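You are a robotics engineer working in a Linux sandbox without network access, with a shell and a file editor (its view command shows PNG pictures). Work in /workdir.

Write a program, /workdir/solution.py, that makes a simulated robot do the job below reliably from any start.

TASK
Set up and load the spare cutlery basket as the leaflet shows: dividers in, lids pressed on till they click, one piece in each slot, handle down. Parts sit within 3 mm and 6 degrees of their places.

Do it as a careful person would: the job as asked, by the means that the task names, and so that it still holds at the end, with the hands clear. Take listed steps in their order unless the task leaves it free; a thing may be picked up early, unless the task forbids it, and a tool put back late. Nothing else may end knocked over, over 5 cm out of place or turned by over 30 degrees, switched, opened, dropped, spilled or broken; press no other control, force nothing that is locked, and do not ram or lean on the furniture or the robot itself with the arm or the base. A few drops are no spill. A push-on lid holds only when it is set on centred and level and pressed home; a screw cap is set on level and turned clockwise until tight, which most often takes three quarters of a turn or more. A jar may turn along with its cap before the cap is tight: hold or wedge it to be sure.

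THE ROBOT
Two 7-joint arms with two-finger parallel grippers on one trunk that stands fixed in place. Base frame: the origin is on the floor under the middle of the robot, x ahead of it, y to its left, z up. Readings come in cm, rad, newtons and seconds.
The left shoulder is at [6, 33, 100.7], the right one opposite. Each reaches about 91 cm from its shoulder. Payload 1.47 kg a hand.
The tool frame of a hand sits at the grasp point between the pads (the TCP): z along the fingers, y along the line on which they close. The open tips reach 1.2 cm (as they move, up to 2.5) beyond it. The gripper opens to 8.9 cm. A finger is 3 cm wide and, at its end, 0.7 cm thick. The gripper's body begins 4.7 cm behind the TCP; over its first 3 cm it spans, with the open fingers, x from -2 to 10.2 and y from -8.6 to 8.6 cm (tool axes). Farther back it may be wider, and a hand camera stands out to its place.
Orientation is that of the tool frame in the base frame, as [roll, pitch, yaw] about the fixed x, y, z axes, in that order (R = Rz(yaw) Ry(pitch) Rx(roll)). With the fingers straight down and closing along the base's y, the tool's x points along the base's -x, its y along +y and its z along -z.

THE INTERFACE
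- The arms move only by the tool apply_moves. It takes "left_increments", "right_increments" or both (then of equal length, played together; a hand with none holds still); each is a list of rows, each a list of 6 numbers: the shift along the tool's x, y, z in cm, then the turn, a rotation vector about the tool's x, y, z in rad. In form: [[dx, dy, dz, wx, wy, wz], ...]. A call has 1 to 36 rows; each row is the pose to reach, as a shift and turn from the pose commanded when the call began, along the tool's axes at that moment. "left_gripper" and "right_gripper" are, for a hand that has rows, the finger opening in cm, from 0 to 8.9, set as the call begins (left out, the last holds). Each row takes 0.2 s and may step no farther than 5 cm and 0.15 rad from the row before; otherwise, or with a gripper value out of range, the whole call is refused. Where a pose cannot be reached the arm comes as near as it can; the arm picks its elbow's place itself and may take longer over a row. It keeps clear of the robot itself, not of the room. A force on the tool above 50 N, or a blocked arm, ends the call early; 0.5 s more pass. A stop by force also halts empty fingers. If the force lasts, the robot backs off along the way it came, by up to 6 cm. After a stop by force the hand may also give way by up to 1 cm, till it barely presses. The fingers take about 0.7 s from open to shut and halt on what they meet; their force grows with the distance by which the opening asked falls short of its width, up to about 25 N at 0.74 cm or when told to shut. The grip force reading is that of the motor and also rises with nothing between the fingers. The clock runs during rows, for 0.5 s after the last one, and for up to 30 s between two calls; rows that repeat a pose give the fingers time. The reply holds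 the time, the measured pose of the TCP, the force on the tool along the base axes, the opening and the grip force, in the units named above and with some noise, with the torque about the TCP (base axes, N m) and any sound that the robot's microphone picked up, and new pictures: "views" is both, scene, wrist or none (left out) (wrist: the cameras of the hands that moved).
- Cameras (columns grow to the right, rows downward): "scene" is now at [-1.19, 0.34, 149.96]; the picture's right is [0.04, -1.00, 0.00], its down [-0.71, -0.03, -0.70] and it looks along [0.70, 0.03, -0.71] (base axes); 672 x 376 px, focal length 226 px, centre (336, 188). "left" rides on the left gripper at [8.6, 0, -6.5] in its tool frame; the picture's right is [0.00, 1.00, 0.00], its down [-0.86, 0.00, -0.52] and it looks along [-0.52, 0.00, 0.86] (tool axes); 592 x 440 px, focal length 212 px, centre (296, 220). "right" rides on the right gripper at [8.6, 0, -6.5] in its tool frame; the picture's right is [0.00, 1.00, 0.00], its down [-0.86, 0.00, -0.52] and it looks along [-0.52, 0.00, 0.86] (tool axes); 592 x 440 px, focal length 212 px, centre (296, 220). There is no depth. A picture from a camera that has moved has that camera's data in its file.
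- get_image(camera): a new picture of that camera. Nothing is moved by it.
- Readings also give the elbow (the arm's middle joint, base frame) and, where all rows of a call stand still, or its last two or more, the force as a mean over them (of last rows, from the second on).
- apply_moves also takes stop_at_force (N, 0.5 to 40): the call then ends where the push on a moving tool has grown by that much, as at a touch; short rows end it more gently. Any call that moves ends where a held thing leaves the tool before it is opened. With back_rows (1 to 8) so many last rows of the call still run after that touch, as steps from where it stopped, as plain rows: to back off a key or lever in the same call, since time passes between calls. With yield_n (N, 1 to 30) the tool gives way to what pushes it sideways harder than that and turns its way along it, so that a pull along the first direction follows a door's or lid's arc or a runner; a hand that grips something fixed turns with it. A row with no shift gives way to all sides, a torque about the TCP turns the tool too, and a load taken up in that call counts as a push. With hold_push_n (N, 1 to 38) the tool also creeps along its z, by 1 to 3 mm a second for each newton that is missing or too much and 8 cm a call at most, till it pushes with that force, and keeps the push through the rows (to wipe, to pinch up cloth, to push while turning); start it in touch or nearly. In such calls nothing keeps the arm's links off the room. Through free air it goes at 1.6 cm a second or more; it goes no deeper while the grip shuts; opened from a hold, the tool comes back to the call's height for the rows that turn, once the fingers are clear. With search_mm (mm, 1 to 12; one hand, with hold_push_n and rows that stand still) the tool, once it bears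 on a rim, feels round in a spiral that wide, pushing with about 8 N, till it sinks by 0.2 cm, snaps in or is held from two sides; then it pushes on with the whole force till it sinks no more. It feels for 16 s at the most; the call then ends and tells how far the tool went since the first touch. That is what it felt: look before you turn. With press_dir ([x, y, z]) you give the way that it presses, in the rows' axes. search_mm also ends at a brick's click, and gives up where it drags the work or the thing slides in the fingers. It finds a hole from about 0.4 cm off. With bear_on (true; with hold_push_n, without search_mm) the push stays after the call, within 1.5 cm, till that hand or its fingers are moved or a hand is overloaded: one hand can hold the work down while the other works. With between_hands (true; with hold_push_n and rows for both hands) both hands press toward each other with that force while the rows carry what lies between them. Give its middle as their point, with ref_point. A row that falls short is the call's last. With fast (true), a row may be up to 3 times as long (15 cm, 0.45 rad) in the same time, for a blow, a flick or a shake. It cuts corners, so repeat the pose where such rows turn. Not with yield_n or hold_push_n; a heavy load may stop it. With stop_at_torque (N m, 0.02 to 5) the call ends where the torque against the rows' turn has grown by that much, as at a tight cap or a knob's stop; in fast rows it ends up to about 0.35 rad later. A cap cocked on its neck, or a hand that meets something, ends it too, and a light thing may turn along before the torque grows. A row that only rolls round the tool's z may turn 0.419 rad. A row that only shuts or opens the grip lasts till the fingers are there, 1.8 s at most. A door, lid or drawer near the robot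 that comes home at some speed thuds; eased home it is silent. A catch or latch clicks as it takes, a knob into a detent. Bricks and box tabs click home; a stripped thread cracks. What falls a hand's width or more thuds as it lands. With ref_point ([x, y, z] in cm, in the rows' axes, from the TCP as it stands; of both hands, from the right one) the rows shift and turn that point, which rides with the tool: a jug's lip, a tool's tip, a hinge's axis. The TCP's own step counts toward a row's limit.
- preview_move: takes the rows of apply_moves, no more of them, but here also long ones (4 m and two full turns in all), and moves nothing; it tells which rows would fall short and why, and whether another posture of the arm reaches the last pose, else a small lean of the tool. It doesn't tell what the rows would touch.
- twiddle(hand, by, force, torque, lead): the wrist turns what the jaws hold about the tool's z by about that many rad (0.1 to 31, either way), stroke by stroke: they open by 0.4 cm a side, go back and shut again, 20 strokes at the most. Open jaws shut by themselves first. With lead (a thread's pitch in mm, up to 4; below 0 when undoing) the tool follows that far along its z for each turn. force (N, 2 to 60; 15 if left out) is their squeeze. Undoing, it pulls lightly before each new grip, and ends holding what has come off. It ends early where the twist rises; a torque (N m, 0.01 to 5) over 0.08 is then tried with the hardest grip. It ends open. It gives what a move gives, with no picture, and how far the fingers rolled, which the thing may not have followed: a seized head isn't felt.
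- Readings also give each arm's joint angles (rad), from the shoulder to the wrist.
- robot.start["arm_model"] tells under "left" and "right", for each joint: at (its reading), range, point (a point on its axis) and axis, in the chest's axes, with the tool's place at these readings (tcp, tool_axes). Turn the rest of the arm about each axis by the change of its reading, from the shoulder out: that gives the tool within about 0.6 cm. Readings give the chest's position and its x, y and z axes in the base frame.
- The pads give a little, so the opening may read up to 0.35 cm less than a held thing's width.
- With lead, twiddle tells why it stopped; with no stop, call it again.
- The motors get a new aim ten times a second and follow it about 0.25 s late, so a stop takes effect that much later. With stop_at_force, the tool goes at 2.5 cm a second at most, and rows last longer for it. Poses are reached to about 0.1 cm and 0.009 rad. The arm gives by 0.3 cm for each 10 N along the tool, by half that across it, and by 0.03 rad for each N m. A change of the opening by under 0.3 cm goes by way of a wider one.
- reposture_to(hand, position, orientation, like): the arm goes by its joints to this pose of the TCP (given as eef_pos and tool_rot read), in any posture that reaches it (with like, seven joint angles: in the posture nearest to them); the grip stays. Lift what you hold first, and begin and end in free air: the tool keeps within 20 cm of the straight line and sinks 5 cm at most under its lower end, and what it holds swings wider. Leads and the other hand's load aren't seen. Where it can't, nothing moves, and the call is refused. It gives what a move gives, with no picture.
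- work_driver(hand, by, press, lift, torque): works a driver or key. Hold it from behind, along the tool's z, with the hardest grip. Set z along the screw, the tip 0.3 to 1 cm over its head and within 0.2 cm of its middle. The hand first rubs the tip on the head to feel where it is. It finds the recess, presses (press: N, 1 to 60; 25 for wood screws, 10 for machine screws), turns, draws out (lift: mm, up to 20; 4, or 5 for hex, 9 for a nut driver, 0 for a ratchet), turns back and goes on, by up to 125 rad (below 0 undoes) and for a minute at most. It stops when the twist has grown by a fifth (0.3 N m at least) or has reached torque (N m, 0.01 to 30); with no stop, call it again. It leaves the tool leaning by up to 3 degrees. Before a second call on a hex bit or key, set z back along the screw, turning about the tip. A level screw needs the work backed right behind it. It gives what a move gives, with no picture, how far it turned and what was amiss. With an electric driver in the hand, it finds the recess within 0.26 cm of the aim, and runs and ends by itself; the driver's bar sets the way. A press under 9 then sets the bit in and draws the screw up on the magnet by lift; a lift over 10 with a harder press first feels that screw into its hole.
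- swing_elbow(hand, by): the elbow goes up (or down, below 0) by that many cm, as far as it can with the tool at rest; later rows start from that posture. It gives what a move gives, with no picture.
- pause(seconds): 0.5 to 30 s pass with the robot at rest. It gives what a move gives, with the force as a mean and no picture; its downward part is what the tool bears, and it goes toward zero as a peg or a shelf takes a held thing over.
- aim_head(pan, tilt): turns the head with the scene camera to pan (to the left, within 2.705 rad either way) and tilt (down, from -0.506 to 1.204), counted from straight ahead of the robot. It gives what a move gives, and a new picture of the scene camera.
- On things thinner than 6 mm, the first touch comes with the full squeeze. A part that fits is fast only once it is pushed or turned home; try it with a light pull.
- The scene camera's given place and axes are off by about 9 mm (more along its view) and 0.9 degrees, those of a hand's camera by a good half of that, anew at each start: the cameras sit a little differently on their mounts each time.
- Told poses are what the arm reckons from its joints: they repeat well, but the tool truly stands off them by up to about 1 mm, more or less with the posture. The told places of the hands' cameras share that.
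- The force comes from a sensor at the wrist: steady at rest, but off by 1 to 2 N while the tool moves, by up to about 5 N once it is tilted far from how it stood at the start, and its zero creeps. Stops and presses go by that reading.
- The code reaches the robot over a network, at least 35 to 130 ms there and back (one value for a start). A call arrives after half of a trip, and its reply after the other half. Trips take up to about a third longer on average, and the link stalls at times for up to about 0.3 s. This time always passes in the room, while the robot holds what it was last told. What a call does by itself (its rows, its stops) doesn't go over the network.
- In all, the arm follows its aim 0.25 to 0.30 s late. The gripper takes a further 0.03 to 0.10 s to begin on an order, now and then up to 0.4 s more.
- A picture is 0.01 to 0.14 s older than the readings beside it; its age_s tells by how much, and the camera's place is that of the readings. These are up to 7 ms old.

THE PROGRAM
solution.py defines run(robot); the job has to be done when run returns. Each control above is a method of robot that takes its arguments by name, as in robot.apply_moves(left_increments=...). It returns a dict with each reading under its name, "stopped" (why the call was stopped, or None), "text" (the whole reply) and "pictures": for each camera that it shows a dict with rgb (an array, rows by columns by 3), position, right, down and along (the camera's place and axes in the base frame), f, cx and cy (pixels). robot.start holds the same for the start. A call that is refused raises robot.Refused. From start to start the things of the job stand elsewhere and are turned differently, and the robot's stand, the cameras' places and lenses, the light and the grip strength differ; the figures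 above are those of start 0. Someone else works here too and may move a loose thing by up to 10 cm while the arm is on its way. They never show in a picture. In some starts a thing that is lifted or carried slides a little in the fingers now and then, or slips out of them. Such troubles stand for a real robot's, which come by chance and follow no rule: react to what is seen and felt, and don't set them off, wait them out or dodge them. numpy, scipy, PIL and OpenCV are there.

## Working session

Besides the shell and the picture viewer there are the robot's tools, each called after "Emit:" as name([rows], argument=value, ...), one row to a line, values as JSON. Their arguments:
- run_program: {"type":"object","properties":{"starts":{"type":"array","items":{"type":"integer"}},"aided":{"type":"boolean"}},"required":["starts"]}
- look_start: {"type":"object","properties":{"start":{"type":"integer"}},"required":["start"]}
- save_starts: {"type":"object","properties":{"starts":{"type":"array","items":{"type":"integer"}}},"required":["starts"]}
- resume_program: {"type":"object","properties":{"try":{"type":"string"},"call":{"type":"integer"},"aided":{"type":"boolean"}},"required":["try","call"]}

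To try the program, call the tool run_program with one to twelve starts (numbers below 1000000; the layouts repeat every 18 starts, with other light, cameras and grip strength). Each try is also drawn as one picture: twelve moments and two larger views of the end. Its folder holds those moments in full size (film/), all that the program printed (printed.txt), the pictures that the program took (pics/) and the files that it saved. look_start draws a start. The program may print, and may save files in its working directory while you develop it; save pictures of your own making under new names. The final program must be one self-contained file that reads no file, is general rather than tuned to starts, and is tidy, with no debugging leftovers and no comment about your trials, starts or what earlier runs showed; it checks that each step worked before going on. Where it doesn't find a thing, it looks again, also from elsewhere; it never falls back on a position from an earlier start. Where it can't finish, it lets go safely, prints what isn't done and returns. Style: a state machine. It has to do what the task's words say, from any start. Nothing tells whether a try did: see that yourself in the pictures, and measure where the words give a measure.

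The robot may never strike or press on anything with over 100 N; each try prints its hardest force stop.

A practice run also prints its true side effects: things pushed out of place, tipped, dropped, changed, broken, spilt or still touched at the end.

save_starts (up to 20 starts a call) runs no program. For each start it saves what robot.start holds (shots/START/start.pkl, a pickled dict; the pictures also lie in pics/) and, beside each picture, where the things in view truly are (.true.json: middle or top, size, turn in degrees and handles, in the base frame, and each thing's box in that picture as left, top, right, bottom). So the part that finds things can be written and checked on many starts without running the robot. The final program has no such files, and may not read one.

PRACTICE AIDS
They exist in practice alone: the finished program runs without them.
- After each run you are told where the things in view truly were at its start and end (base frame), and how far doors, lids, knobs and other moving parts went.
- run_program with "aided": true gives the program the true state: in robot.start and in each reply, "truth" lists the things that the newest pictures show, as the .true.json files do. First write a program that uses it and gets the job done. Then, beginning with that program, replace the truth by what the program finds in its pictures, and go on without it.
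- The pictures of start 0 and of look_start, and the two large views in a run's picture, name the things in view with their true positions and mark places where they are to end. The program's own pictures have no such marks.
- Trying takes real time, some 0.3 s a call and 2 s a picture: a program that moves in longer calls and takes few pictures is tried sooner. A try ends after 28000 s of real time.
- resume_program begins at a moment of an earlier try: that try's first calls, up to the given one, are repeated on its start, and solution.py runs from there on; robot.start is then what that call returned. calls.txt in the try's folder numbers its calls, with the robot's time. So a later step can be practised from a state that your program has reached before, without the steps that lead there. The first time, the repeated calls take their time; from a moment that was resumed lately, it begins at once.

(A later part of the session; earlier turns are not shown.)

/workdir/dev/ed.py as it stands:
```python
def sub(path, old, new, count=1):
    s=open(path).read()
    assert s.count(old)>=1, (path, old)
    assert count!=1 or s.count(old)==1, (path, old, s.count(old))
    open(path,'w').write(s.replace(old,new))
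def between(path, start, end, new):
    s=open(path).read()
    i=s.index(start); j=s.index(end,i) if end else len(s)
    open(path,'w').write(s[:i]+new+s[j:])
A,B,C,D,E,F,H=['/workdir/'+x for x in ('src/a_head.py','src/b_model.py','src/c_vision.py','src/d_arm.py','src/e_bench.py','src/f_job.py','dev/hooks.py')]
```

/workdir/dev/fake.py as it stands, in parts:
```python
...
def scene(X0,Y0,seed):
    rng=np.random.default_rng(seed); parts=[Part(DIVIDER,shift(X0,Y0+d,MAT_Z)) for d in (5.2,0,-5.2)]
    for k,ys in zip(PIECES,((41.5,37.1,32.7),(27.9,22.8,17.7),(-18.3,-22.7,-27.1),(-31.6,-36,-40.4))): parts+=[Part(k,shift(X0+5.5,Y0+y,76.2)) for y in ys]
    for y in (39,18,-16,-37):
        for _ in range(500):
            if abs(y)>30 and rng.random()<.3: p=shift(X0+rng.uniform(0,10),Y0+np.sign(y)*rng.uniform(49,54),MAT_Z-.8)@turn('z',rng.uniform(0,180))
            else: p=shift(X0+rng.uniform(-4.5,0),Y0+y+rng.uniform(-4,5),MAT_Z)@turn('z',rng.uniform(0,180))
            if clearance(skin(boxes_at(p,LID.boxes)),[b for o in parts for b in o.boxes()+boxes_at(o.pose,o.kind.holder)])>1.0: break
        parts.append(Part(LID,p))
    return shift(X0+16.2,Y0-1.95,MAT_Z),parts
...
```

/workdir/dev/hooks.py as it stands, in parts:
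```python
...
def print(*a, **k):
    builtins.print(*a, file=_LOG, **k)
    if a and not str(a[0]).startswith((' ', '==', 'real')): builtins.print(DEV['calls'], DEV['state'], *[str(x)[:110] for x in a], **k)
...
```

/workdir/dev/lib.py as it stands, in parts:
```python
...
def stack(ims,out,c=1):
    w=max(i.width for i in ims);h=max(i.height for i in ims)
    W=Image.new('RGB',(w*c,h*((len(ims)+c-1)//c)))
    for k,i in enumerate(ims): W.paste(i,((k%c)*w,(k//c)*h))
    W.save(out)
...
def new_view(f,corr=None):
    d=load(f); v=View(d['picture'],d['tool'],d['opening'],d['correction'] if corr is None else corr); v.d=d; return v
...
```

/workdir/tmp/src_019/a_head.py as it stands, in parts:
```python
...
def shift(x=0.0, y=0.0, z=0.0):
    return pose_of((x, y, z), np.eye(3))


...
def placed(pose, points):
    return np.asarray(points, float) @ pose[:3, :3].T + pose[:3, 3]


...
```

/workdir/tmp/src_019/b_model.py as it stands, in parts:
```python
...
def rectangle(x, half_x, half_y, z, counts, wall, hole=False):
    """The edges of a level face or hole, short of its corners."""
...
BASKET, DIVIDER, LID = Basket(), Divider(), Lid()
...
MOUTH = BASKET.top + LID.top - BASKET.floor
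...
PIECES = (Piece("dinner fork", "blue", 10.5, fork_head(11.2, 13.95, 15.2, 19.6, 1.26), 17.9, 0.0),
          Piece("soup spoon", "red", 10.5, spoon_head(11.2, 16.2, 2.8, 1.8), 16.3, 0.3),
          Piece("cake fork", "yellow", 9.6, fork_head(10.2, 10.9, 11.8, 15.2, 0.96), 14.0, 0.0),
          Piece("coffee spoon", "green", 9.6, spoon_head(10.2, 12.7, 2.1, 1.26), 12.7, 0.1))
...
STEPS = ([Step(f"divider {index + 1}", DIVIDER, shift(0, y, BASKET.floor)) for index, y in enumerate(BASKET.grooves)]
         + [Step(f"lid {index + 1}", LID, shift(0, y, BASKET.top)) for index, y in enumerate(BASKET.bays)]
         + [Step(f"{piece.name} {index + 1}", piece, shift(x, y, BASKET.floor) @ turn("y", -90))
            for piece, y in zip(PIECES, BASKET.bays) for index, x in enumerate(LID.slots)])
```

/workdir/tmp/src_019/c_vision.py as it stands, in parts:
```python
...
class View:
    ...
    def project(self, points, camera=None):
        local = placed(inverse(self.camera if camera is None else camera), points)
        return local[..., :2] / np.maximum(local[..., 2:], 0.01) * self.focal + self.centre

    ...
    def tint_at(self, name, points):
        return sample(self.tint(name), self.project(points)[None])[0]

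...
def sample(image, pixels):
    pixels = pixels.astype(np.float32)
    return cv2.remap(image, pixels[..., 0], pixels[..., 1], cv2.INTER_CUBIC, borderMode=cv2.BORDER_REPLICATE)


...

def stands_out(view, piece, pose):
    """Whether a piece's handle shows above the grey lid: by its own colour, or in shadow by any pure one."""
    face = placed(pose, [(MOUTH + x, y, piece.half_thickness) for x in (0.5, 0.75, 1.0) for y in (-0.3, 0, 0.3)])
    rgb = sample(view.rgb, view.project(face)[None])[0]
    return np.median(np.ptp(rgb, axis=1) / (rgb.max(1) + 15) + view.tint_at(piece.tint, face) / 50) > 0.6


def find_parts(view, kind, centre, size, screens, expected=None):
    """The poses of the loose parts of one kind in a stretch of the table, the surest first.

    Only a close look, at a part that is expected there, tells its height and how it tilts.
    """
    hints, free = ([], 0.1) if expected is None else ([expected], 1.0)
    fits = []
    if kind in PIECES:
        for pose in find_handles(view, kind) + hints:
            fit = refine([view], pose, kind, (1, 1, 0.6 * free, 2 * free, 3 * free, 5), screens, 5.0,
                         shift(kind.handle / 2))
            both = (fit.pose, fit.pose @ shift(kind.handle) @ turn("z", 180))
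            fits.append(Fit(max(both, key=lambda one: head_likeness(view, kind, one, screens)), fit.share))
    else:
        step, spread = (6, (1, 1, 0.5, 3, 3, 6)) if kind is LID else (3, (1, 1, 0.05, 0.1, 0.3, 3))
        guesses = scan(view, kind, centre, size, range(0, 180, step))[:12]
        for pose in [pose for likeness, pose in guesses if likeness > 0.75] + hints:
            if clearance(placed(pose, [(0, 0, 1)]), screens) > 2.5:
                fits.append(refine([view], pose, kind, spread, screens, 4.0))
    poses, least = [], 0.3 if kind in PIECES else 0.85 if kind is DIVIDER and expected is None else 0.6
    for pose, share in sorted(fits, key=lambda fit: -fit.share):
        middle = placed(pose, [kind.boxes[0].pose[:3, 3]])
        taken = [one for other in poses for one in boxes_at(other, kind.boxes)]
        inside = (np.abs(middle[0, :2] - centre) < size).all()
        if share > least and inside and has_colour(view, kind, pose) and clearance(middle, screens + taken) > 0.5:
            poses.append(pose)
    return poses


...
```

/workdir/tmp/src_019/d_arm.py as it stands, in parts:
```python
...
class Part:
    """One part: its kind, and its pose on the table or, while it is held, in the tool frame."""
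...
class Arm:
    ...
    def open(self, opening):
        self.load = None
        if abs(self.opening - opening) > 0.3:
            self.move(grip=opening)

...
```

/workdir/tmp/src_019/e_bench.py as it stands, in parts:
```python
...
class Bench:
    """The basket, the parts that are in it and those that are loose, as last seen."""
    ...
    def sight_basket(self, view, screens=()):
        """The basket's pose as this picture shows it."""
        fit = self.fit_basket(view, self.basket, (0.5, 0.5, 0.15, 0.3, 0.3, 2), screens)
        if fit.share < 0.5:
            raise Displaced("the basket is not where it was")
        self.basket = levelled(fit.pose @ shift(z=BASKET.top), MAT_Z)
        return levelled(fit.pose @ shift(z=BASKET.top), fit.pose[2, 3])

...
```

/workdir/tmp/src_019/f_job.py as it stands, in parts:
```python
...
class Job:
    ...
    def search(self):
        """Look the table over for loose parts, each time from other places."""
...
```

```bash
cd /workdir; cat > tmp/tw.py <<'EOF'
import re,glob,sys,numpy as np
rows=[]
for d in sorted(glob.glob('runs/01[89]_start*')):
    try: L=open(d+'/log.txt').read().split('\n')
    except: continue
    cur=None
    for l in L:
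        if l.startswith('=='):
            cur=None
            if l.startswith('== insert_piece'): cur=dict(run=d[5:],label=l[16:].split(' (')[0],yaw=[],tw=[],end=[],looks=[]); rows.append(cur)
        elif cur is not None:
            m=re.search(r'HELD .* truth (\S+) (\d+) model',l)
            if m: cur['yaw'].append(float(m.group(1)))
            if l.startswith('  look'): cur['looks'].append(l.split()[1]); cur['end']=[]
            m=re.match(r'     twist (\S+)',l)
            if m: cur['tw'].append(float(m.group(1)))
            m=re.match(r'     T .* \[(\S+), (\S+), (\S+)\] (\S+) (\d+) ',l)
            if m and float(m.group(3))<86 and int(m.group(5))<20: cur['end'].append((float(m.group(1)),float(m.group(4)),int(m.group(5))))
import pickle; pickle.dump(rows,open('tmp/tw.pkl','wb'))
for r in rows:
    e=min(r['end']) if r['end'] else None
    r['e']=e
    if e and (abs(e[1]+90)>2.5 or max(map(abs,r['tw']+[0]))>3): print(r['run'],r['label'],r['yaw'],r['tw'],e)
for k in ('dinner','soup','cake','coffee'):
    R=[r for r in rows if r['label'].startswith(k) and r['yaw'] and r['tw'] and r['e']]
    y0=np.array([r['yaw'][0]+90 for r in R]); t0=np.array([r['tw'][0] for r in R]); e=np.array([r['e'][1]+90 for r in R]); ok=np.abs(y0)<50
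    print(k,len(R),'first yaw mean %.1f sd %.1f'%(y0[ok].mean(),y0[ok].std()),'twist sd %.1f corr %.2f'%(t0[ok].std(),np.corrcoef(y0[ok],t0[ok])[0,1]),'end mean %.1f sd %.1f'%(e[ok].mean(),e[ok].std()),'tilt max',max(r['e'][2] for r in R))
EOF
python3 tmp/tw.py
```

```text
019_start60 dinner fork 1 [-88.0, -85.0] [-5.1, -0.3] (62.6, -87.0, 1)
019_start60 dinner fork 2 [-89.0, -88.0] [-1.2, -3.3] (59.4, -89.0, 0)
019_start60 dinner fork 3 [-88.0, -88.0, -84.0] [-0.5, -4.9, 0.0] (56.0, -87.0, 0)
019_start60 cake fork 1 [-87.0, -96.0, -90.0] [3.6, -7.0, -3.3] (62.6, -90.0, 2)
019_start60 coffee spoon 1 [-88.0, -88.0] [1.5, -4.4] (62.6, -87.0, 0)
019_start61 dinner fork 1 [-88.0, -86.0] [-4.1, -3.6] (72.6, -86.0, 0)
019_start61 dinner fork 2 [-88.0, -88.0, -83.0] [-1.1, -5.9, -1.3] (69.4, -86.0, 1)
019_start63 dinner fork 1 [-87.0, -89.0] [3.9, -3.7] (78.0, -90.0, 1)
019_start63 coffee spoon 2 [-87.0, -87.0, -81.0] [1.3, -7.0, -1.8] (74.9, -84.0, 2)
019_start67 soup spoon 1 [-89.0, -90.0] [-0.8, -3.4] (62.8, -90.0, 0)
019_start67 soup spoon 2 [-88.0, -86.0] [-3.5, 0.7] (59.5, -88.0, 0)
019_start68 dinner fork 2 [-89.0, -86.0] [-3.8, 0.7] (64.7, -89.0, 0)
019_start68 dinner fork 3 [-88.0, -86.0] [-3.2, 0.7] (61.3, -89.0, 0)
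019_start68 cake fork 3 [-87.0, -90.0] [4.5, -2.6] (61.3, -89.0, 0)
019_start68 coffee spoon 1 [-87.0, -89.0] [3.9, -0.8] (67.9, -90.0, 0)
019_start68 coffee spoon 2 [-87.0, -90.0] [4.0, -3.2] (64.7, -90.0, 0)
019_start68 coffee spoon 3 [-88.0, -92.0] [5.9, -3.6] (61.4, -92.0, 0)
019_start69 cake fork 1 [-92.0, -89.0] [-4.0, -1.0] (83.0, -91.0, 1)
019_start69 coffee spoon 1 [94.0, 94.0] [0.5, 1.0] (83.1, 91.0, 0)
019_start71 cake fork 3 [-87.0, -90.0] [4.2, 0.3] (76.2, -90.0, 0)
dinner 36 first yaw mean 2.4 sd 0.7 twist sd 1.7 corr 0.22 end mean 0.7 sd 1.1 tilt max 1
soup 35 first yaw mean 2.1 sd 0.7 twist sd 1.2 corr 0.47 end mean 0.1 sd 0.6 tilt max 1
cake 33 first yaw mean 2.3 sd 1.1 twist sd 1.6 corr 0.69 end mean -0.2 sd 0.7 tilt max 2
coffee 33 first yaw mean 2.5 sd 1.0 twist sd 1.7 corr 0.45 end mean 0.3 sd 1.4 tilt max 2
```

```bash
cd /workdir; export OMP_NUM_THREADS=1; cat > tmp/w2.py <<'EOF'
import sys; sys.path.insert(0,'dev')
from lib import *
KINDS={'basket':BASKET,'divider':DIVIDER,'lid':LID,**{p.name:p for p in PIECES}}
def unp(o):
    if o[0]=='P': return Part(KINDS[o[1]],o[2])
    if o[0]=='L': return [unp(x) for x in o[1]]
    return o[1]
def val(view,piece,pose):
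    face = placed(pose, [(MOUTH + x, y, piece.half_thickness) for x in (0.5, 0.75, 1.0) for y in (-0.3, 0, 0.3)])
    rgb = sample(view.rgb, view.project(face)[None])[0]
    return np.median(np.ptp(rgb, axis=1) / (rgb.max(1) + 15) + view.tint_at(piece.tint, face) / 50), np.median(rgb,0), view.project(face)
ims=[]
for d in sorted(glob.glob('runs/019_start*')):
    out=[]
    for f in sorted(glob.glob(d+'/v*_insert_piece_*.pkl')):
        w=new_view(f)
        if w.d['load'][1] is not None or not w.d['label'].startswith('coffee'): continue
        step=next(s for s in STEPS if s.label==w.d['label'])
        b=Bench(); b.basket=w.d['basket']; b.fitted=unp(w.d['fitted'])
        bk=b.sight_basket(w); v,rgb,px=val(w,step.kind,bk@step.place)
        e=val(w,step.kind,bk@shift(-3.25)@step.place)[0] if not step.label.endswith('3') else np.nan
        out.append('%.2f/%.2f %s'%(v,e,rgb.round()))
        if v<0.75:
            c=px.mean(0).astype(int); im=Image.fromarray(np.asarray(w.d['picture']['rgb'])).crop((c[0]-50,c[1]-50,c[0]+50,c[1]+40)).resize((400,360),Image.BICUBIC); dr=ImageDraw.Draw(im)
            for u,vv in (px-c+(50,50)+.5)*4: dr.rectangle([u-1,vv-1,u+1,vv+1],fill=(255,0,255))
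            dr.text((3,3),f'{d[-2:]} {step.label} {v:.2f}',fill=(255,255,0)); ims.append(im)
    print(d[-2:],*out,sep='   ')
stack(ims[:8],'tmp/a.png',4)
EOF
python3 tmp/w2.py
```

```text
60   0.59/0.07 [ 1. 13.  1.]   0.43/0.03 [2. 9. 2.]   0.53/nan [1. 9. 2.]
61   1.03/0.18 [ 3. 29.  6.]   0.91/0.09 [ 3. 23.  5.]   0.54/nan [ 2. 11.  3.]
62   0.94/0.12 [ 4. 26.  6.]   0.99/0.08 [ 5. 27.  6.]   0.79/nan [ 2. 18.  4.]
63   0.95/0.05 [ 4. 26.  5.]   1.10/0.08 [ 8. 36.  8.]   0.63/nan [ 3. 16.  3.]
64   1.17/0.21 [ 6. 36.  9.]   1.29/0.11 [ 9. 46. 15.]   1.25/nan [ 8. 43. 14.]
65
66   1.09/0.12 [ 5. 33.  8.]   1.10/0.13 [ 6. 34.  8.]   1.04/nan [ 4. 30.  6.]
67   0.96/0.11 [ 4. 27.  6.]   1.18/0.08 [ 6. 35.  9.]   1.18/nan [ 7. 38.  9.]
68   1.19/0.18 [ 5. 36. 11.]   1.25/0.24 [ 8. 43. 13.]   1.38/nan [12. 52. 20.]
69   1.04/0.17 [ 5. 31.  6.]   1.15/0.18 [ 8. 39. 11.]   1.09/nan [ 5. 32.  7.]
70   1.28/0.17 [10. 46. 15.]   1.16/0.18 [ 8. 39. 11.]   1.18/nan [ 8. 42. 12.]
71   1.17/0.10 [ 7. 36.  8.]   1.02/0.12 [ 5. 28.  5.]   0.94/nan [ 4. 24.  4.]
```

View /workdir/tmp/a.png

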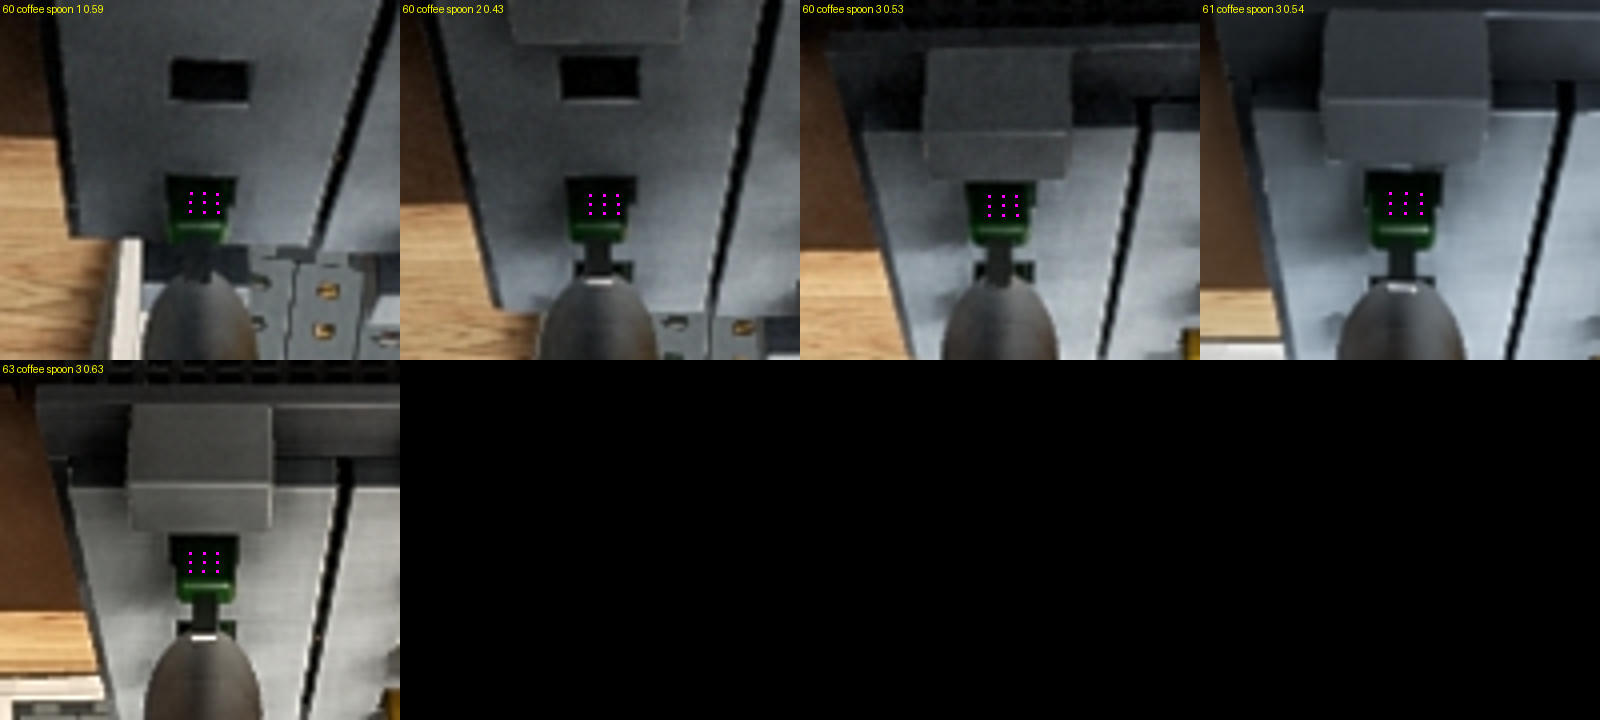

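```bash
cd /workdir; export OMP_NUM_THREADS=1; cat > tmp/w3.py <<'EOF'
import sys; sys.path.insert(0,'dev')
from lib import *
KINDS={'basket':BASKET,'divider':DIVIDER,'lid':LID,**{p.name:p for p in PIECES}}
def unp(o):
    if o[0]=='P': return Part(KINDS[o[1]],o[2])
    if o[0]=='L': return [unp(x) for x in o[1]]
    return o[1]
def val(view,piece,pose,xs,soft,q):
    face = placed(pose, [(x, y, piece.half_thickness) for x in xs for y in (-0.3, 0, 0.3)])
    rgb = sample(view.rgb, view.project(face)[None])[0]
    return np.percentile(np.ptp(rgb, axis=1) / (rgb.max(1) + soft) + view.tint_at(piece.tint, face) / 50,q)
R={}
for d in sorted(glob.glob('runs/019_start*')):
    for f in sorted(glob.glob(d+'/v*_insert_piece_*.pkl')+glob.glob(d+'/v*_inspect_*.pkl')):
        w=new_view(f)
        if w.d['load'][1] is not None: continue
        step=next(s for s in STEPS if s.label==w.d['label']); k=step.kind
        b=Bench(); b.basket=w.d['basket']; b.fitted=unp(w.d['fitted'])
        bk=b.sight_basket(w)
        for name,(xs,soft,q) in dict(old=(MOUTH+np.array((0.5,0.75,1.0)),15,50),top=(k.handle-np.array((0.0,0.2,0.4)),15,50),soft=(MOUTH+np.array((0.5,0.75,1.0)),8,50),top2=(k.handle-np.array((0.0,0.3,0.6)),8,60)).items():
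            v=val(w,k,bk@step.place,xs,soft,q)
            if 'inspect' in f: print(f,step.label,name,'%.2f'%v); continue
            R.setdefault((name,k.name,1),[]).append(v)
            if not step.label.endswith('3'): R.setdefault((name,k.name,0),[]).append(val(w,k,bk@shift(-3.25)@step.place,xs,soft,q))
for name in ('old','top','soft','top2'):
    print(name,*['%s: empty<=%.2f full>=%.2f'%(p.name,max(R[name,p.name,0]),min(R[name,p.name,1])) for p in PIECES],sep=' | ')
EOF
python3 tmp/w3.py
```

```text
runs/019_start60/v0562_inspect_r.pkl coffee spoon 2 old 1.48
runs/019_start60/v0562_inspect_r.pkl coffee spoon 2 top 1.46
runs/019_start60/v0562_inspect_r.pkl coffee spoon 2 soft 1.53
runs/019_start60/v0562_inspect_r.pkl coffee spoon 2 top2 1.54
runs/019_start60/v0607_inspect_r.pkl coffee spoon 3 old 1.42
runs/019_start60/v0607_inspect_r.pkl coffee spoon 3 top 1.46
runs/019_start60/v0607_inspect_r.pkl coffee spoon 3 soft 1.49
runs/019_start60/v0607_inspect_r.pkl coffee spoon 3 top2 1.46
runs/019_start61/v0591_inspect_r.pkl coffee spoon 3 old 1.37
runs/019_start61/v0591_inspect_r.pkl coffee spoon 3 top 1.37
runs/019_start61/v0591_inspect_r.pkl coffee spoon 3 soft 1.43
runs/019_start61/v0591_inspect_r.pkl coffee spoon 3 top2 1.45
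runs/019_start65/v0417_inspect_r.pkl soup spoon 3 old 0.16
runs/019_start65/v0417_inspect_r.pkl soup spoon 3 top 0.02
runs/019_start65/v0417_inspect_r.pkl soup spoon 3 soft 0.18
runs/019_start65/v0417_inspect_r.pkl soup spoon 3 top2 0.02
runs/019_start65/v0438_inspect_r.pkl soup spoon 3 old 0.15
runs/019_start65/v0438_inspect_r.pkl soup spoon 3 top 0.02
runs/019_start65/v0438_inspect_r.pkl soup spoon 3 soft 0.17
runs/019_start65/v0438_inspect_r.pkl soup spoon 3 top2 0.03
runs/019_start65/v0460_inspect_r.pkl soup spoon 3 old 0.17
runs/019_start65/v0460_inspect_r.pkl soup spoon 3 top 0.02
runs/019_start65/v0460_inspect_r.pkl soup spoon 3 soft 0.19
runs/019_start65/v0460_inspect_r.pkl soup spoon 3 top2 0.03
runs/019_start65/v0482_inspect_r.pkl soup spoon 3 old 0.16
runs/019_start65/v0482_inspect_r.pkl soup spoon 3 top 0.03
runs/019_start65/v0482_inspect_r.pkl soup spoon 3 soft 0.18
runs/019_start65/v0482_inspect_r.pkl soup spoon 3 top2 0.04
runs/019_start65/v0504_inspect_r.pkl soup spoon 3 old 0.16
runs/019_start65/v0504_inspect_r.pkl soup spoon 3 top 0.03
runs/019_start65/v0504_inspect_r.pkl soup spoon 3 soft 0.18
runs/019_start65/v0504_inspect_r.pkl soup spoon 3 top2 0.03
runs/019_start65/v0525_inspect_r.pkl soup spoon 3 old 0.16
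runs/019_start65/v0525_inspect_r.pkl soup spoon 3 top 0.03
runs/019_start65/v0525_inspect_r.pkl soup spoon 3 soft 0.18
runs/019_start65/v0525_inspect_r.pkl soup spoon 3 top2 0.03
runs/019_start69/v0644_inspect_r.pkl coffee spoon 1 old 0.12
runs/019_start69/v0644_inspect_r.pkl coffee spoon 1 top 0.05
runs/019_start69/v0644_inspect_r.pkl coffee spoon 1 soft 0.14
runs/019_start69/v0644_inspect_r.pkl coffee spoon 1 top2 0.07
old | dinner fork: empty<=0.50 full>=0.80 | soup spoon: empty<=0.26 full>=0.72 | cake fork: empty<=0.22 full>=0.83 | coffee spoon: empty<=0.24 full>=0.43
top | dinner fork: empty<=0.55 full>=1.04 | soup spoon: empty<=0.20 full>=1.02 | cake fork: empty<=0.24 full>=0.90 | coffee spoon: empty<=0.17 full>=0.65
soft | dinner fork: empty<=0.56 full>=0.93 | soup spoon: empty<=0.30 full>=0.83 | cake fork: empty<=0.26 full>=0.93 | coffee spoon: empty<=0.32 full>=0.55
top2 | dinner fork: empty<=0.55 full>=1.17 | soup spoon: empty<=0.20 full>=1.09 | cake fork: empty<=0.28 full>=0.93 | coffee spoon: empty<=0.17 full>=0.72
```

```bash
cd /workdir; export OMP_NUM_THREADS=1; python3 - <<'EOF'
import sys; sys.path.insert(0,'dev')
from ed import *
between(C,'def stands_out(','def find_parts(','''def stands_out(view, piece, pose):
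    """Whether the top of a piece's handle is more colourful than the grey lid on either side of it."""
    def colourfulness(ys):
        face = placed(pose, [(piece.handle - x, y, piece.half_thickness) for x in (0, 0.3, 0.6) for y in ys])
        rgb = sample(view.rgb, view.project(face)[None])[0]
        return np.percentile(np.ptp(rgb, axis=1) / (rgb.max(1) + 8) + view.tint_at(piece.tint, face) / 50, 60)

    return colourfulness((-0.3, 0, 0.3)) - colourfulness((-1.3, 1.3)) > 0.35


''')
s=open('tmp/w3.py').read()
s=s.replace("def val(view,piece,pose,xs,soft,q):","def val(*a): return v0(*a,(-0.3,0,0.3))-v0(*a,(-1.3,1.3))\ndef v0(view,piece,pose,xs,soft,q,ys):").replace("for y in (-0.3, 0, 0.3)","for y in ys").replace("if 'inspect' in f: print(f,step.label,name,'%.2f'%v); continue","if 'inspect' in f:\n                if name=='top2': print(f,step.label,name,'%.2f'%v)\n                continue")
open('tmp/w3.py','w').write(s)
EOF
python3 tmp/w3.py
```

```text
runs/019_start60/v0562_inspect_r.pkl coffee spoon 2 top2 1.32
runs/019_start60/v0607_inspect_r.pkl coffee spoon 3 top2 1.23
runs/019_start61/v0591_inspect_r.pkl coffee spoon 3 top2 1.26
runs/019_start65/v0417_inspect_r.pkl soup spoon 3 top2 0.01
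runs/019_start65/v0438_inspect_r.pkl soup spoon 3 top2 0.01
runs/019_start65/v0460_inspect_r.pkl soup spoon 3 top2 0.01
runs/019_start65/v0482_inspect_r.pkl soup spoon 3 top2 0.02
runs/019_start65/v0504_inspect_r.pkl soup spoon 3 top2 0.01
runs/019_start65/v0525_inspect_r.pkl soup spoon 3 top2 0.00
runs/019_start69/v0644_inspect_r.pkl coffee spoon 1 top2 0.06
old | dinner fork: empty<=0.30 full>=0.46 | soup spoon: empty<=0.14 full>=0.62 | cake fork: empty<=0.19 full>=0.74 | coffee spoon: empty<=0.17 full>=0.32
top | dinner fork: empty<=0.10 full>=0.78 | soup spoon: empty<=0.03 full>=0.93 | cake fork: empty<=0.20 full>=0.83 | coffee spoon: empty<=0.05 full>=0.54
soft | dinner fork: empty<=0.35 full>=0.57 | soup spoon: empty<=0.18 full>=0.72 | cake fork: empty<=0.23 full>=0.82 | coffee spoon: empty<=0.22 full>=0.43
top2 | dinner fork: empty<=0.08 full>=0.77 | soup spoon: empty<=0.04 full>=0.97 | cake fork: empty<=0.23 full>=0.85 | coffee spoon: empty<=0.11 full>=0.60
```

```bash
cd /workdir; sed -i 's/colourfulness((-1.3, 1.3)) > 0.35/colourfulness((-1.3, 1.3)) > 0.4/' src/c_vision.py; awk '/== pick lid 1/,/== choose lid 2/' runs/019_start68/log.txt | sed 's/ q \[[^]]*\]//; s/  */ /g' | cut -c1-190
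```

```text
== pick lid 1 (call 98, cpu 59, real 440)
 99 t231 l app 1 [57.02, 8.15, 89.54] F [0.8, 0.9, 0.9] w 4.41
 100 t233 r app 3 [63.73, -3.1, 95.35] F [-0.3, 0.2, 0.2] w 2.39
 101 t236 r rep [34.85, -44.29, 105.29] F [0.2, 0.3, 0.3] w 2.39
 102 t238 l rep [53.28, 22.18, 88.82] F [0.9, 0.6, 0.7] w 4.41
 103 t240 l rep [49.62, 36.16, 88.27] F [0.2, 0.1, 0.0] w 4.41
 104 t242 l rep [45.87, 50.2, 87.62] F [0.3, 0.3, -0.3] w 4.41
 look v0105_pick_l.pkl
 T slotted lid [43.0, 43.2, 75.9] 157.0 0 [74.8, 77.0]
 fit lid share 0.76 moved [0.09 0.01 0.14] [-0. -0.77 1.43] at [43.1 43.46 74.94] [-0.01 -0.77 67.43]
 fit lid share 0.75 moved [-0.09 -0. -0.03] [ 0.01 0.78 -0.16] at [43.1 43.46 74.95] [ 0.01 0.78 -112.57]
 106 t244 l app 4 [45.92, 50.24, 81.54] F [0.3, 0.4, -0.3] w 4.41
 107 t246 l app 9 [45.92, 50.26, 78.53] F [0.1, 0.5, 0.0] w 4.41
 108 t248 l app 1 [45.9, 50.25, 78.53] F [0.1, 0.4, 0.2] w 2.79
 109 t250 l app 6 [45.89, 50.26, 84.55] F [0.2, 0.4, -0.2] w 2.79
== set_lid lid 1 (call 109, cpu 61, real 464)
 110 t254 l app 6 [39.89, 50.31, 94.54] F [0.0, 0.1, -0.4] w 2.79
 111 t258 l rep [54.31, 11.97, 94.83] F [0.2, 0.2, 0.0] w 2.79
 112 t260 l app 5 [57.29, 12.02, 89.79] F [0.2, 0.5, -0.1] w 2.79
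 look v0113_set_lid_l.pkl
 T slotted lid [64.8, 11.9, 87.2] -91.0 0 [86.1, 88.3]
 HELD lid truth - model [ 0.17 -0.05 -0.09] truth -91.0 0 model [-0.09 0. -0.55]
 fit lid share 0.72 moved [ 0.21 0.16 -0.07] [ 0.18 -0.37 -0.06] at [64.85 12.1 86.16] [ 0.09 -0.37 -0.61]
 fit Assembly share 0.78 moved [0.05 0.17 0.01] [-0.25 0.01 -0.08] at [64.63 3.09 74.81] [-0.25 0.01 -0.46]
 fit Assembly share 0.77 moved [0.05 0.17 0. ] [-0.24 0.02 -0.08] at [64.63 3.09 74.8 ] [-0.24 0.02 -0.45]
 114 t262 l app 4 [57.11, 12.08, 87.68] F [0.4, 0.6, 0.1] w 2.79
 115 t265 l app 17 [57.2, 12.02, 87.0] F [0.2, 0.0, 0.9] w 2.79 stopped in row 11 (left hand): the force on the tool changed by as much as was asked; the commanded pose now lies on the row's
 116 t266 l app 4 [57.16, 12.04, 89.42] F [-0.3, 0.5, -0.2] w 2.79
 look v0117_set_lid_l.pkl
 T slotted lid [64.7, 11.9, 86.7] -91.0 1 [85.5, 87.9]
 HELD lid truth - model [ 0.04 -0.22 -0.05] truth -91.0 1 model [ 0.15 0.72 -0.59]
 fit lid share 0.77 moved [-0.04 0.02 -0. ] [ 0.02 -0.8 -0.04] at [64.64 12.14 85.74] [ 0.17 -0.08 -0.62]
 fit Assembly share 0.78 moved [0.01 0.01 0.03] [-0.24 0.06 0.04] at [64.63 3.1 74.83] [-0.24 0.06 -0.42]
 fit Assembly share 0.79 moved [0.01 0.01 0.03] [-0.24 0.06 0.04] at [64.63 3.1 74.83] [-0.24 0.06 -0.42]
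 118 t268 l app 3 [57.14, 12.05, 87.67] F [0.3, 0.3, -0.3] w 2.79
 119 t271 l app 17 [57.2, 11.98, 86.92] F [0.1, 0.2, -0.1] w 2.79 stopped in row 11 (left hand): the force on the tool changed by as much as was asked; the commanded pose now lies on the row
 120 t272 l app 4 [57.25, 12.08, 89.45] F [0.3, 0.6, -0.1] w 2.79
 look v0121_set_lid_l.pkl
 T slotted lid [64.7, 12.0, 86.7] -90.0 1 [85.5, 87.9]
 HELD lid truth - model [ 0. -0.19 -0.09] truth -90.0 1 model [-0. 0.55 -0.45]
 fit lid share 0.80 moved [ 0.01 -0.03 0.03] [-0.14 -0.21 -0.08] at [64.71 12.15 85.74] [-0.14 0.33 -0.53]
 fit Assembly share 0.79 moved [ 0.01 -0.01 0.02] [-0.24 0.05 -0.1 ] at [64.65 3.09 74.82] [-0.24 0.05 -0.52]
 fit Assembly share 0.80 moved [ 0.01 -0.01 0.02] [-0.24 0.05 -0.1 ] at [64.65 3.09 74.82] [-0.24 0.05 -0.53]
 122 t274 l app 3 [57.3, 12.07, 87.75] F [0.7, 0.2, -0.2] w 2.79
 123 t277 l app 18 [57.23, 12.02, 87.0] F [0.0, 0.0, 0.3] w 2.79 stopped in row 12 (left hand): the force on the tool changed by as much as was asked; the commanded pose now lies on the row'
 124 t278 l app 4 [57.36, 12.04, 89.42] F [0.2, 0.3, -0.3] w 2.79
 look v0125_set_lid_l.pkl
 T slotted lid [64.8, 12.0, 86.6] -90.0 1 [85.4, 87.9]
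 HELD lid truth - model [-0.02 -0.17 -0.19] truth -90.0 1 model [ 0.14 0.5 -0.15]
 fit lid share 0.76 moved [ 0.02 0.05 -0.04] [ 0.01 -0.11 0.11] at [64.83 12.24 85.66] [ 0.15 0.39 -0.04]
 fit Assembly share 0.79 moved [ 0. 0.03 -0. ] [-0.23 0.03 0.12] at [64.65 3.12 74.8 ] [-0.23 0.03 -0.41]
 fit Assembly share 0.79 moved [ 0. 0.03 -0. ] [-0.23 0.03 0.12] at [64.65 3.12 74.8 ] [-0.23 0.03 -0.41]
 126 t280 l app 3 [57.47, 12.07, 87.66] F [0.3, 0.5, 0.2] w 2.79
 127 t283 l app 17 [57.55, 11.99, 87.15] F [0.4, 0.2, 1.4] w 2.79 stopped in row 10 (left hand): the force on the tool changed by as much as was asked; the commanded pose now lies on the row
 128 t284 l app 4 [57.46, 12.07, 89.4] F [0.2, 0.2, -0.4] w 2.79
 look v0129_set_lid_l.pkl
 T slotted lid [64.9, 12.0, 86.6] -90.0 1 [85.4, 87.9]
 HELD lid truth - model [-0.03 -0.21 -0.11] truth -90.0 1 model [ 0.15 0.68 -0.44]
 fit lid share 0.75 moved [-0.01 -0.04 -0.01] [ 0.02 -0.19 -0. ] at [64.91 12.18 85.62] [ 0.17 0.49 -0.44]
 fit Assembly share 0.81 moved [ 0.01 -0.02 0. ] [-0.22 0.06 -0.03] at [64.65 3.1 74.8 ] [-0.22 0.06 -0.43]
 fit Assembly share 0.80 moved [ 0.01 -0.02 0. ] [-0.22 0.07 -0.02] at [64.65 3.09 74.8 ] [-0.22 0.07 -0.43]
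 130 t286 l app 3 [56.96, 12.03, 87.69] F [0.2, 0.0, -0.1] w 2.79
 131 t290 l app 17 [57.01, 12.03, 86.46] F [0.2, 0.5, 1.0] w 2.79 stopped in row 17 (left hand): the force on the tool changed by as much as was asked; the commanded pose now lies on the row
 132 t291 l app 1 [57.01, 12.03, 86.46] F [0.4, 0.4, 0.3] w 4.41
 133 t293 l app 4 [57.0, 11.96, 93.45] F [0.3, 0.4, 0.0] w 4.41
== press_lid lid 1 (call 133, cpu 65, real 543)
 look v0134_press_lid_l.pkl
 T slotted lid [64.5, 12.0, 83.8] -90.0 0 [82.7, 84.9]
 fit Assembly share 0.69 moved [-0.12 0.05 0. ] [-0.1 -0.02 0.3 ] at [64.54 3.16 74.8 ] [-0.1 -0.02 -0.13]
 fit Assembly share 0.68 moved [-0.12 0.05 0. ] [-0.1 -0.02 0.31] at [64.54 3.16 74.8 ] [-0.1 -0.02 -0.13]
 fit lid share 0.73 moved [ 0. -0.05 0.2 ] [-0.42 0.37 -0.15] at [64.56 12.13 82.9 ] [-0.43 0.37 -0.28]
 135 t295 l app 4 [65.16, 12.18, 90.23] F [0.3, 0.4, 0.5] w 2.6
 136 t296 l app 3 [65.15, 12.12, 87.28] F [0.1, 0.3, 0.2] w 2.6
 137 t301 l app 22 [65.18, 12.16, 86.42] F [-1.0, 0.7, 1.9] w 2.6 heard: snap stopped in row 21 (left hand): the force on the tool changed by as much as was asked; the commanded pose now lie
 138 t302 l app 4 [60.41, 12.1, 91.57] F [0.0, 0.4, 0.1] w 2.6
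 look v0139_press_lid_l.pkl
 T slotted lid [64.5, 11.9, 83.7] -90.0 0 [82.6, 84.8]
 fit Assembly share 0.71 moved [0.02 0.03 0.03] [-0.18 0. -0.04] at [64.56 3.18 74.83] [-0.18 0. -0.17]
 fit Assembly share 0.71 moved [0.02 0.03 0.03] [-0.18 0. -0.04] at [64.56 3.18 74.83] [-0.18 0. -0.17]
 fit lid share 0.86 moved [-0. -0.11 -0.02] [-0.37 -0.3 -0.03] at [64.59 12.09 82.71] [-0.37 -0.3 -0.2 ]
== choose lid 2 (call 139, cpu 66, real 560)
```

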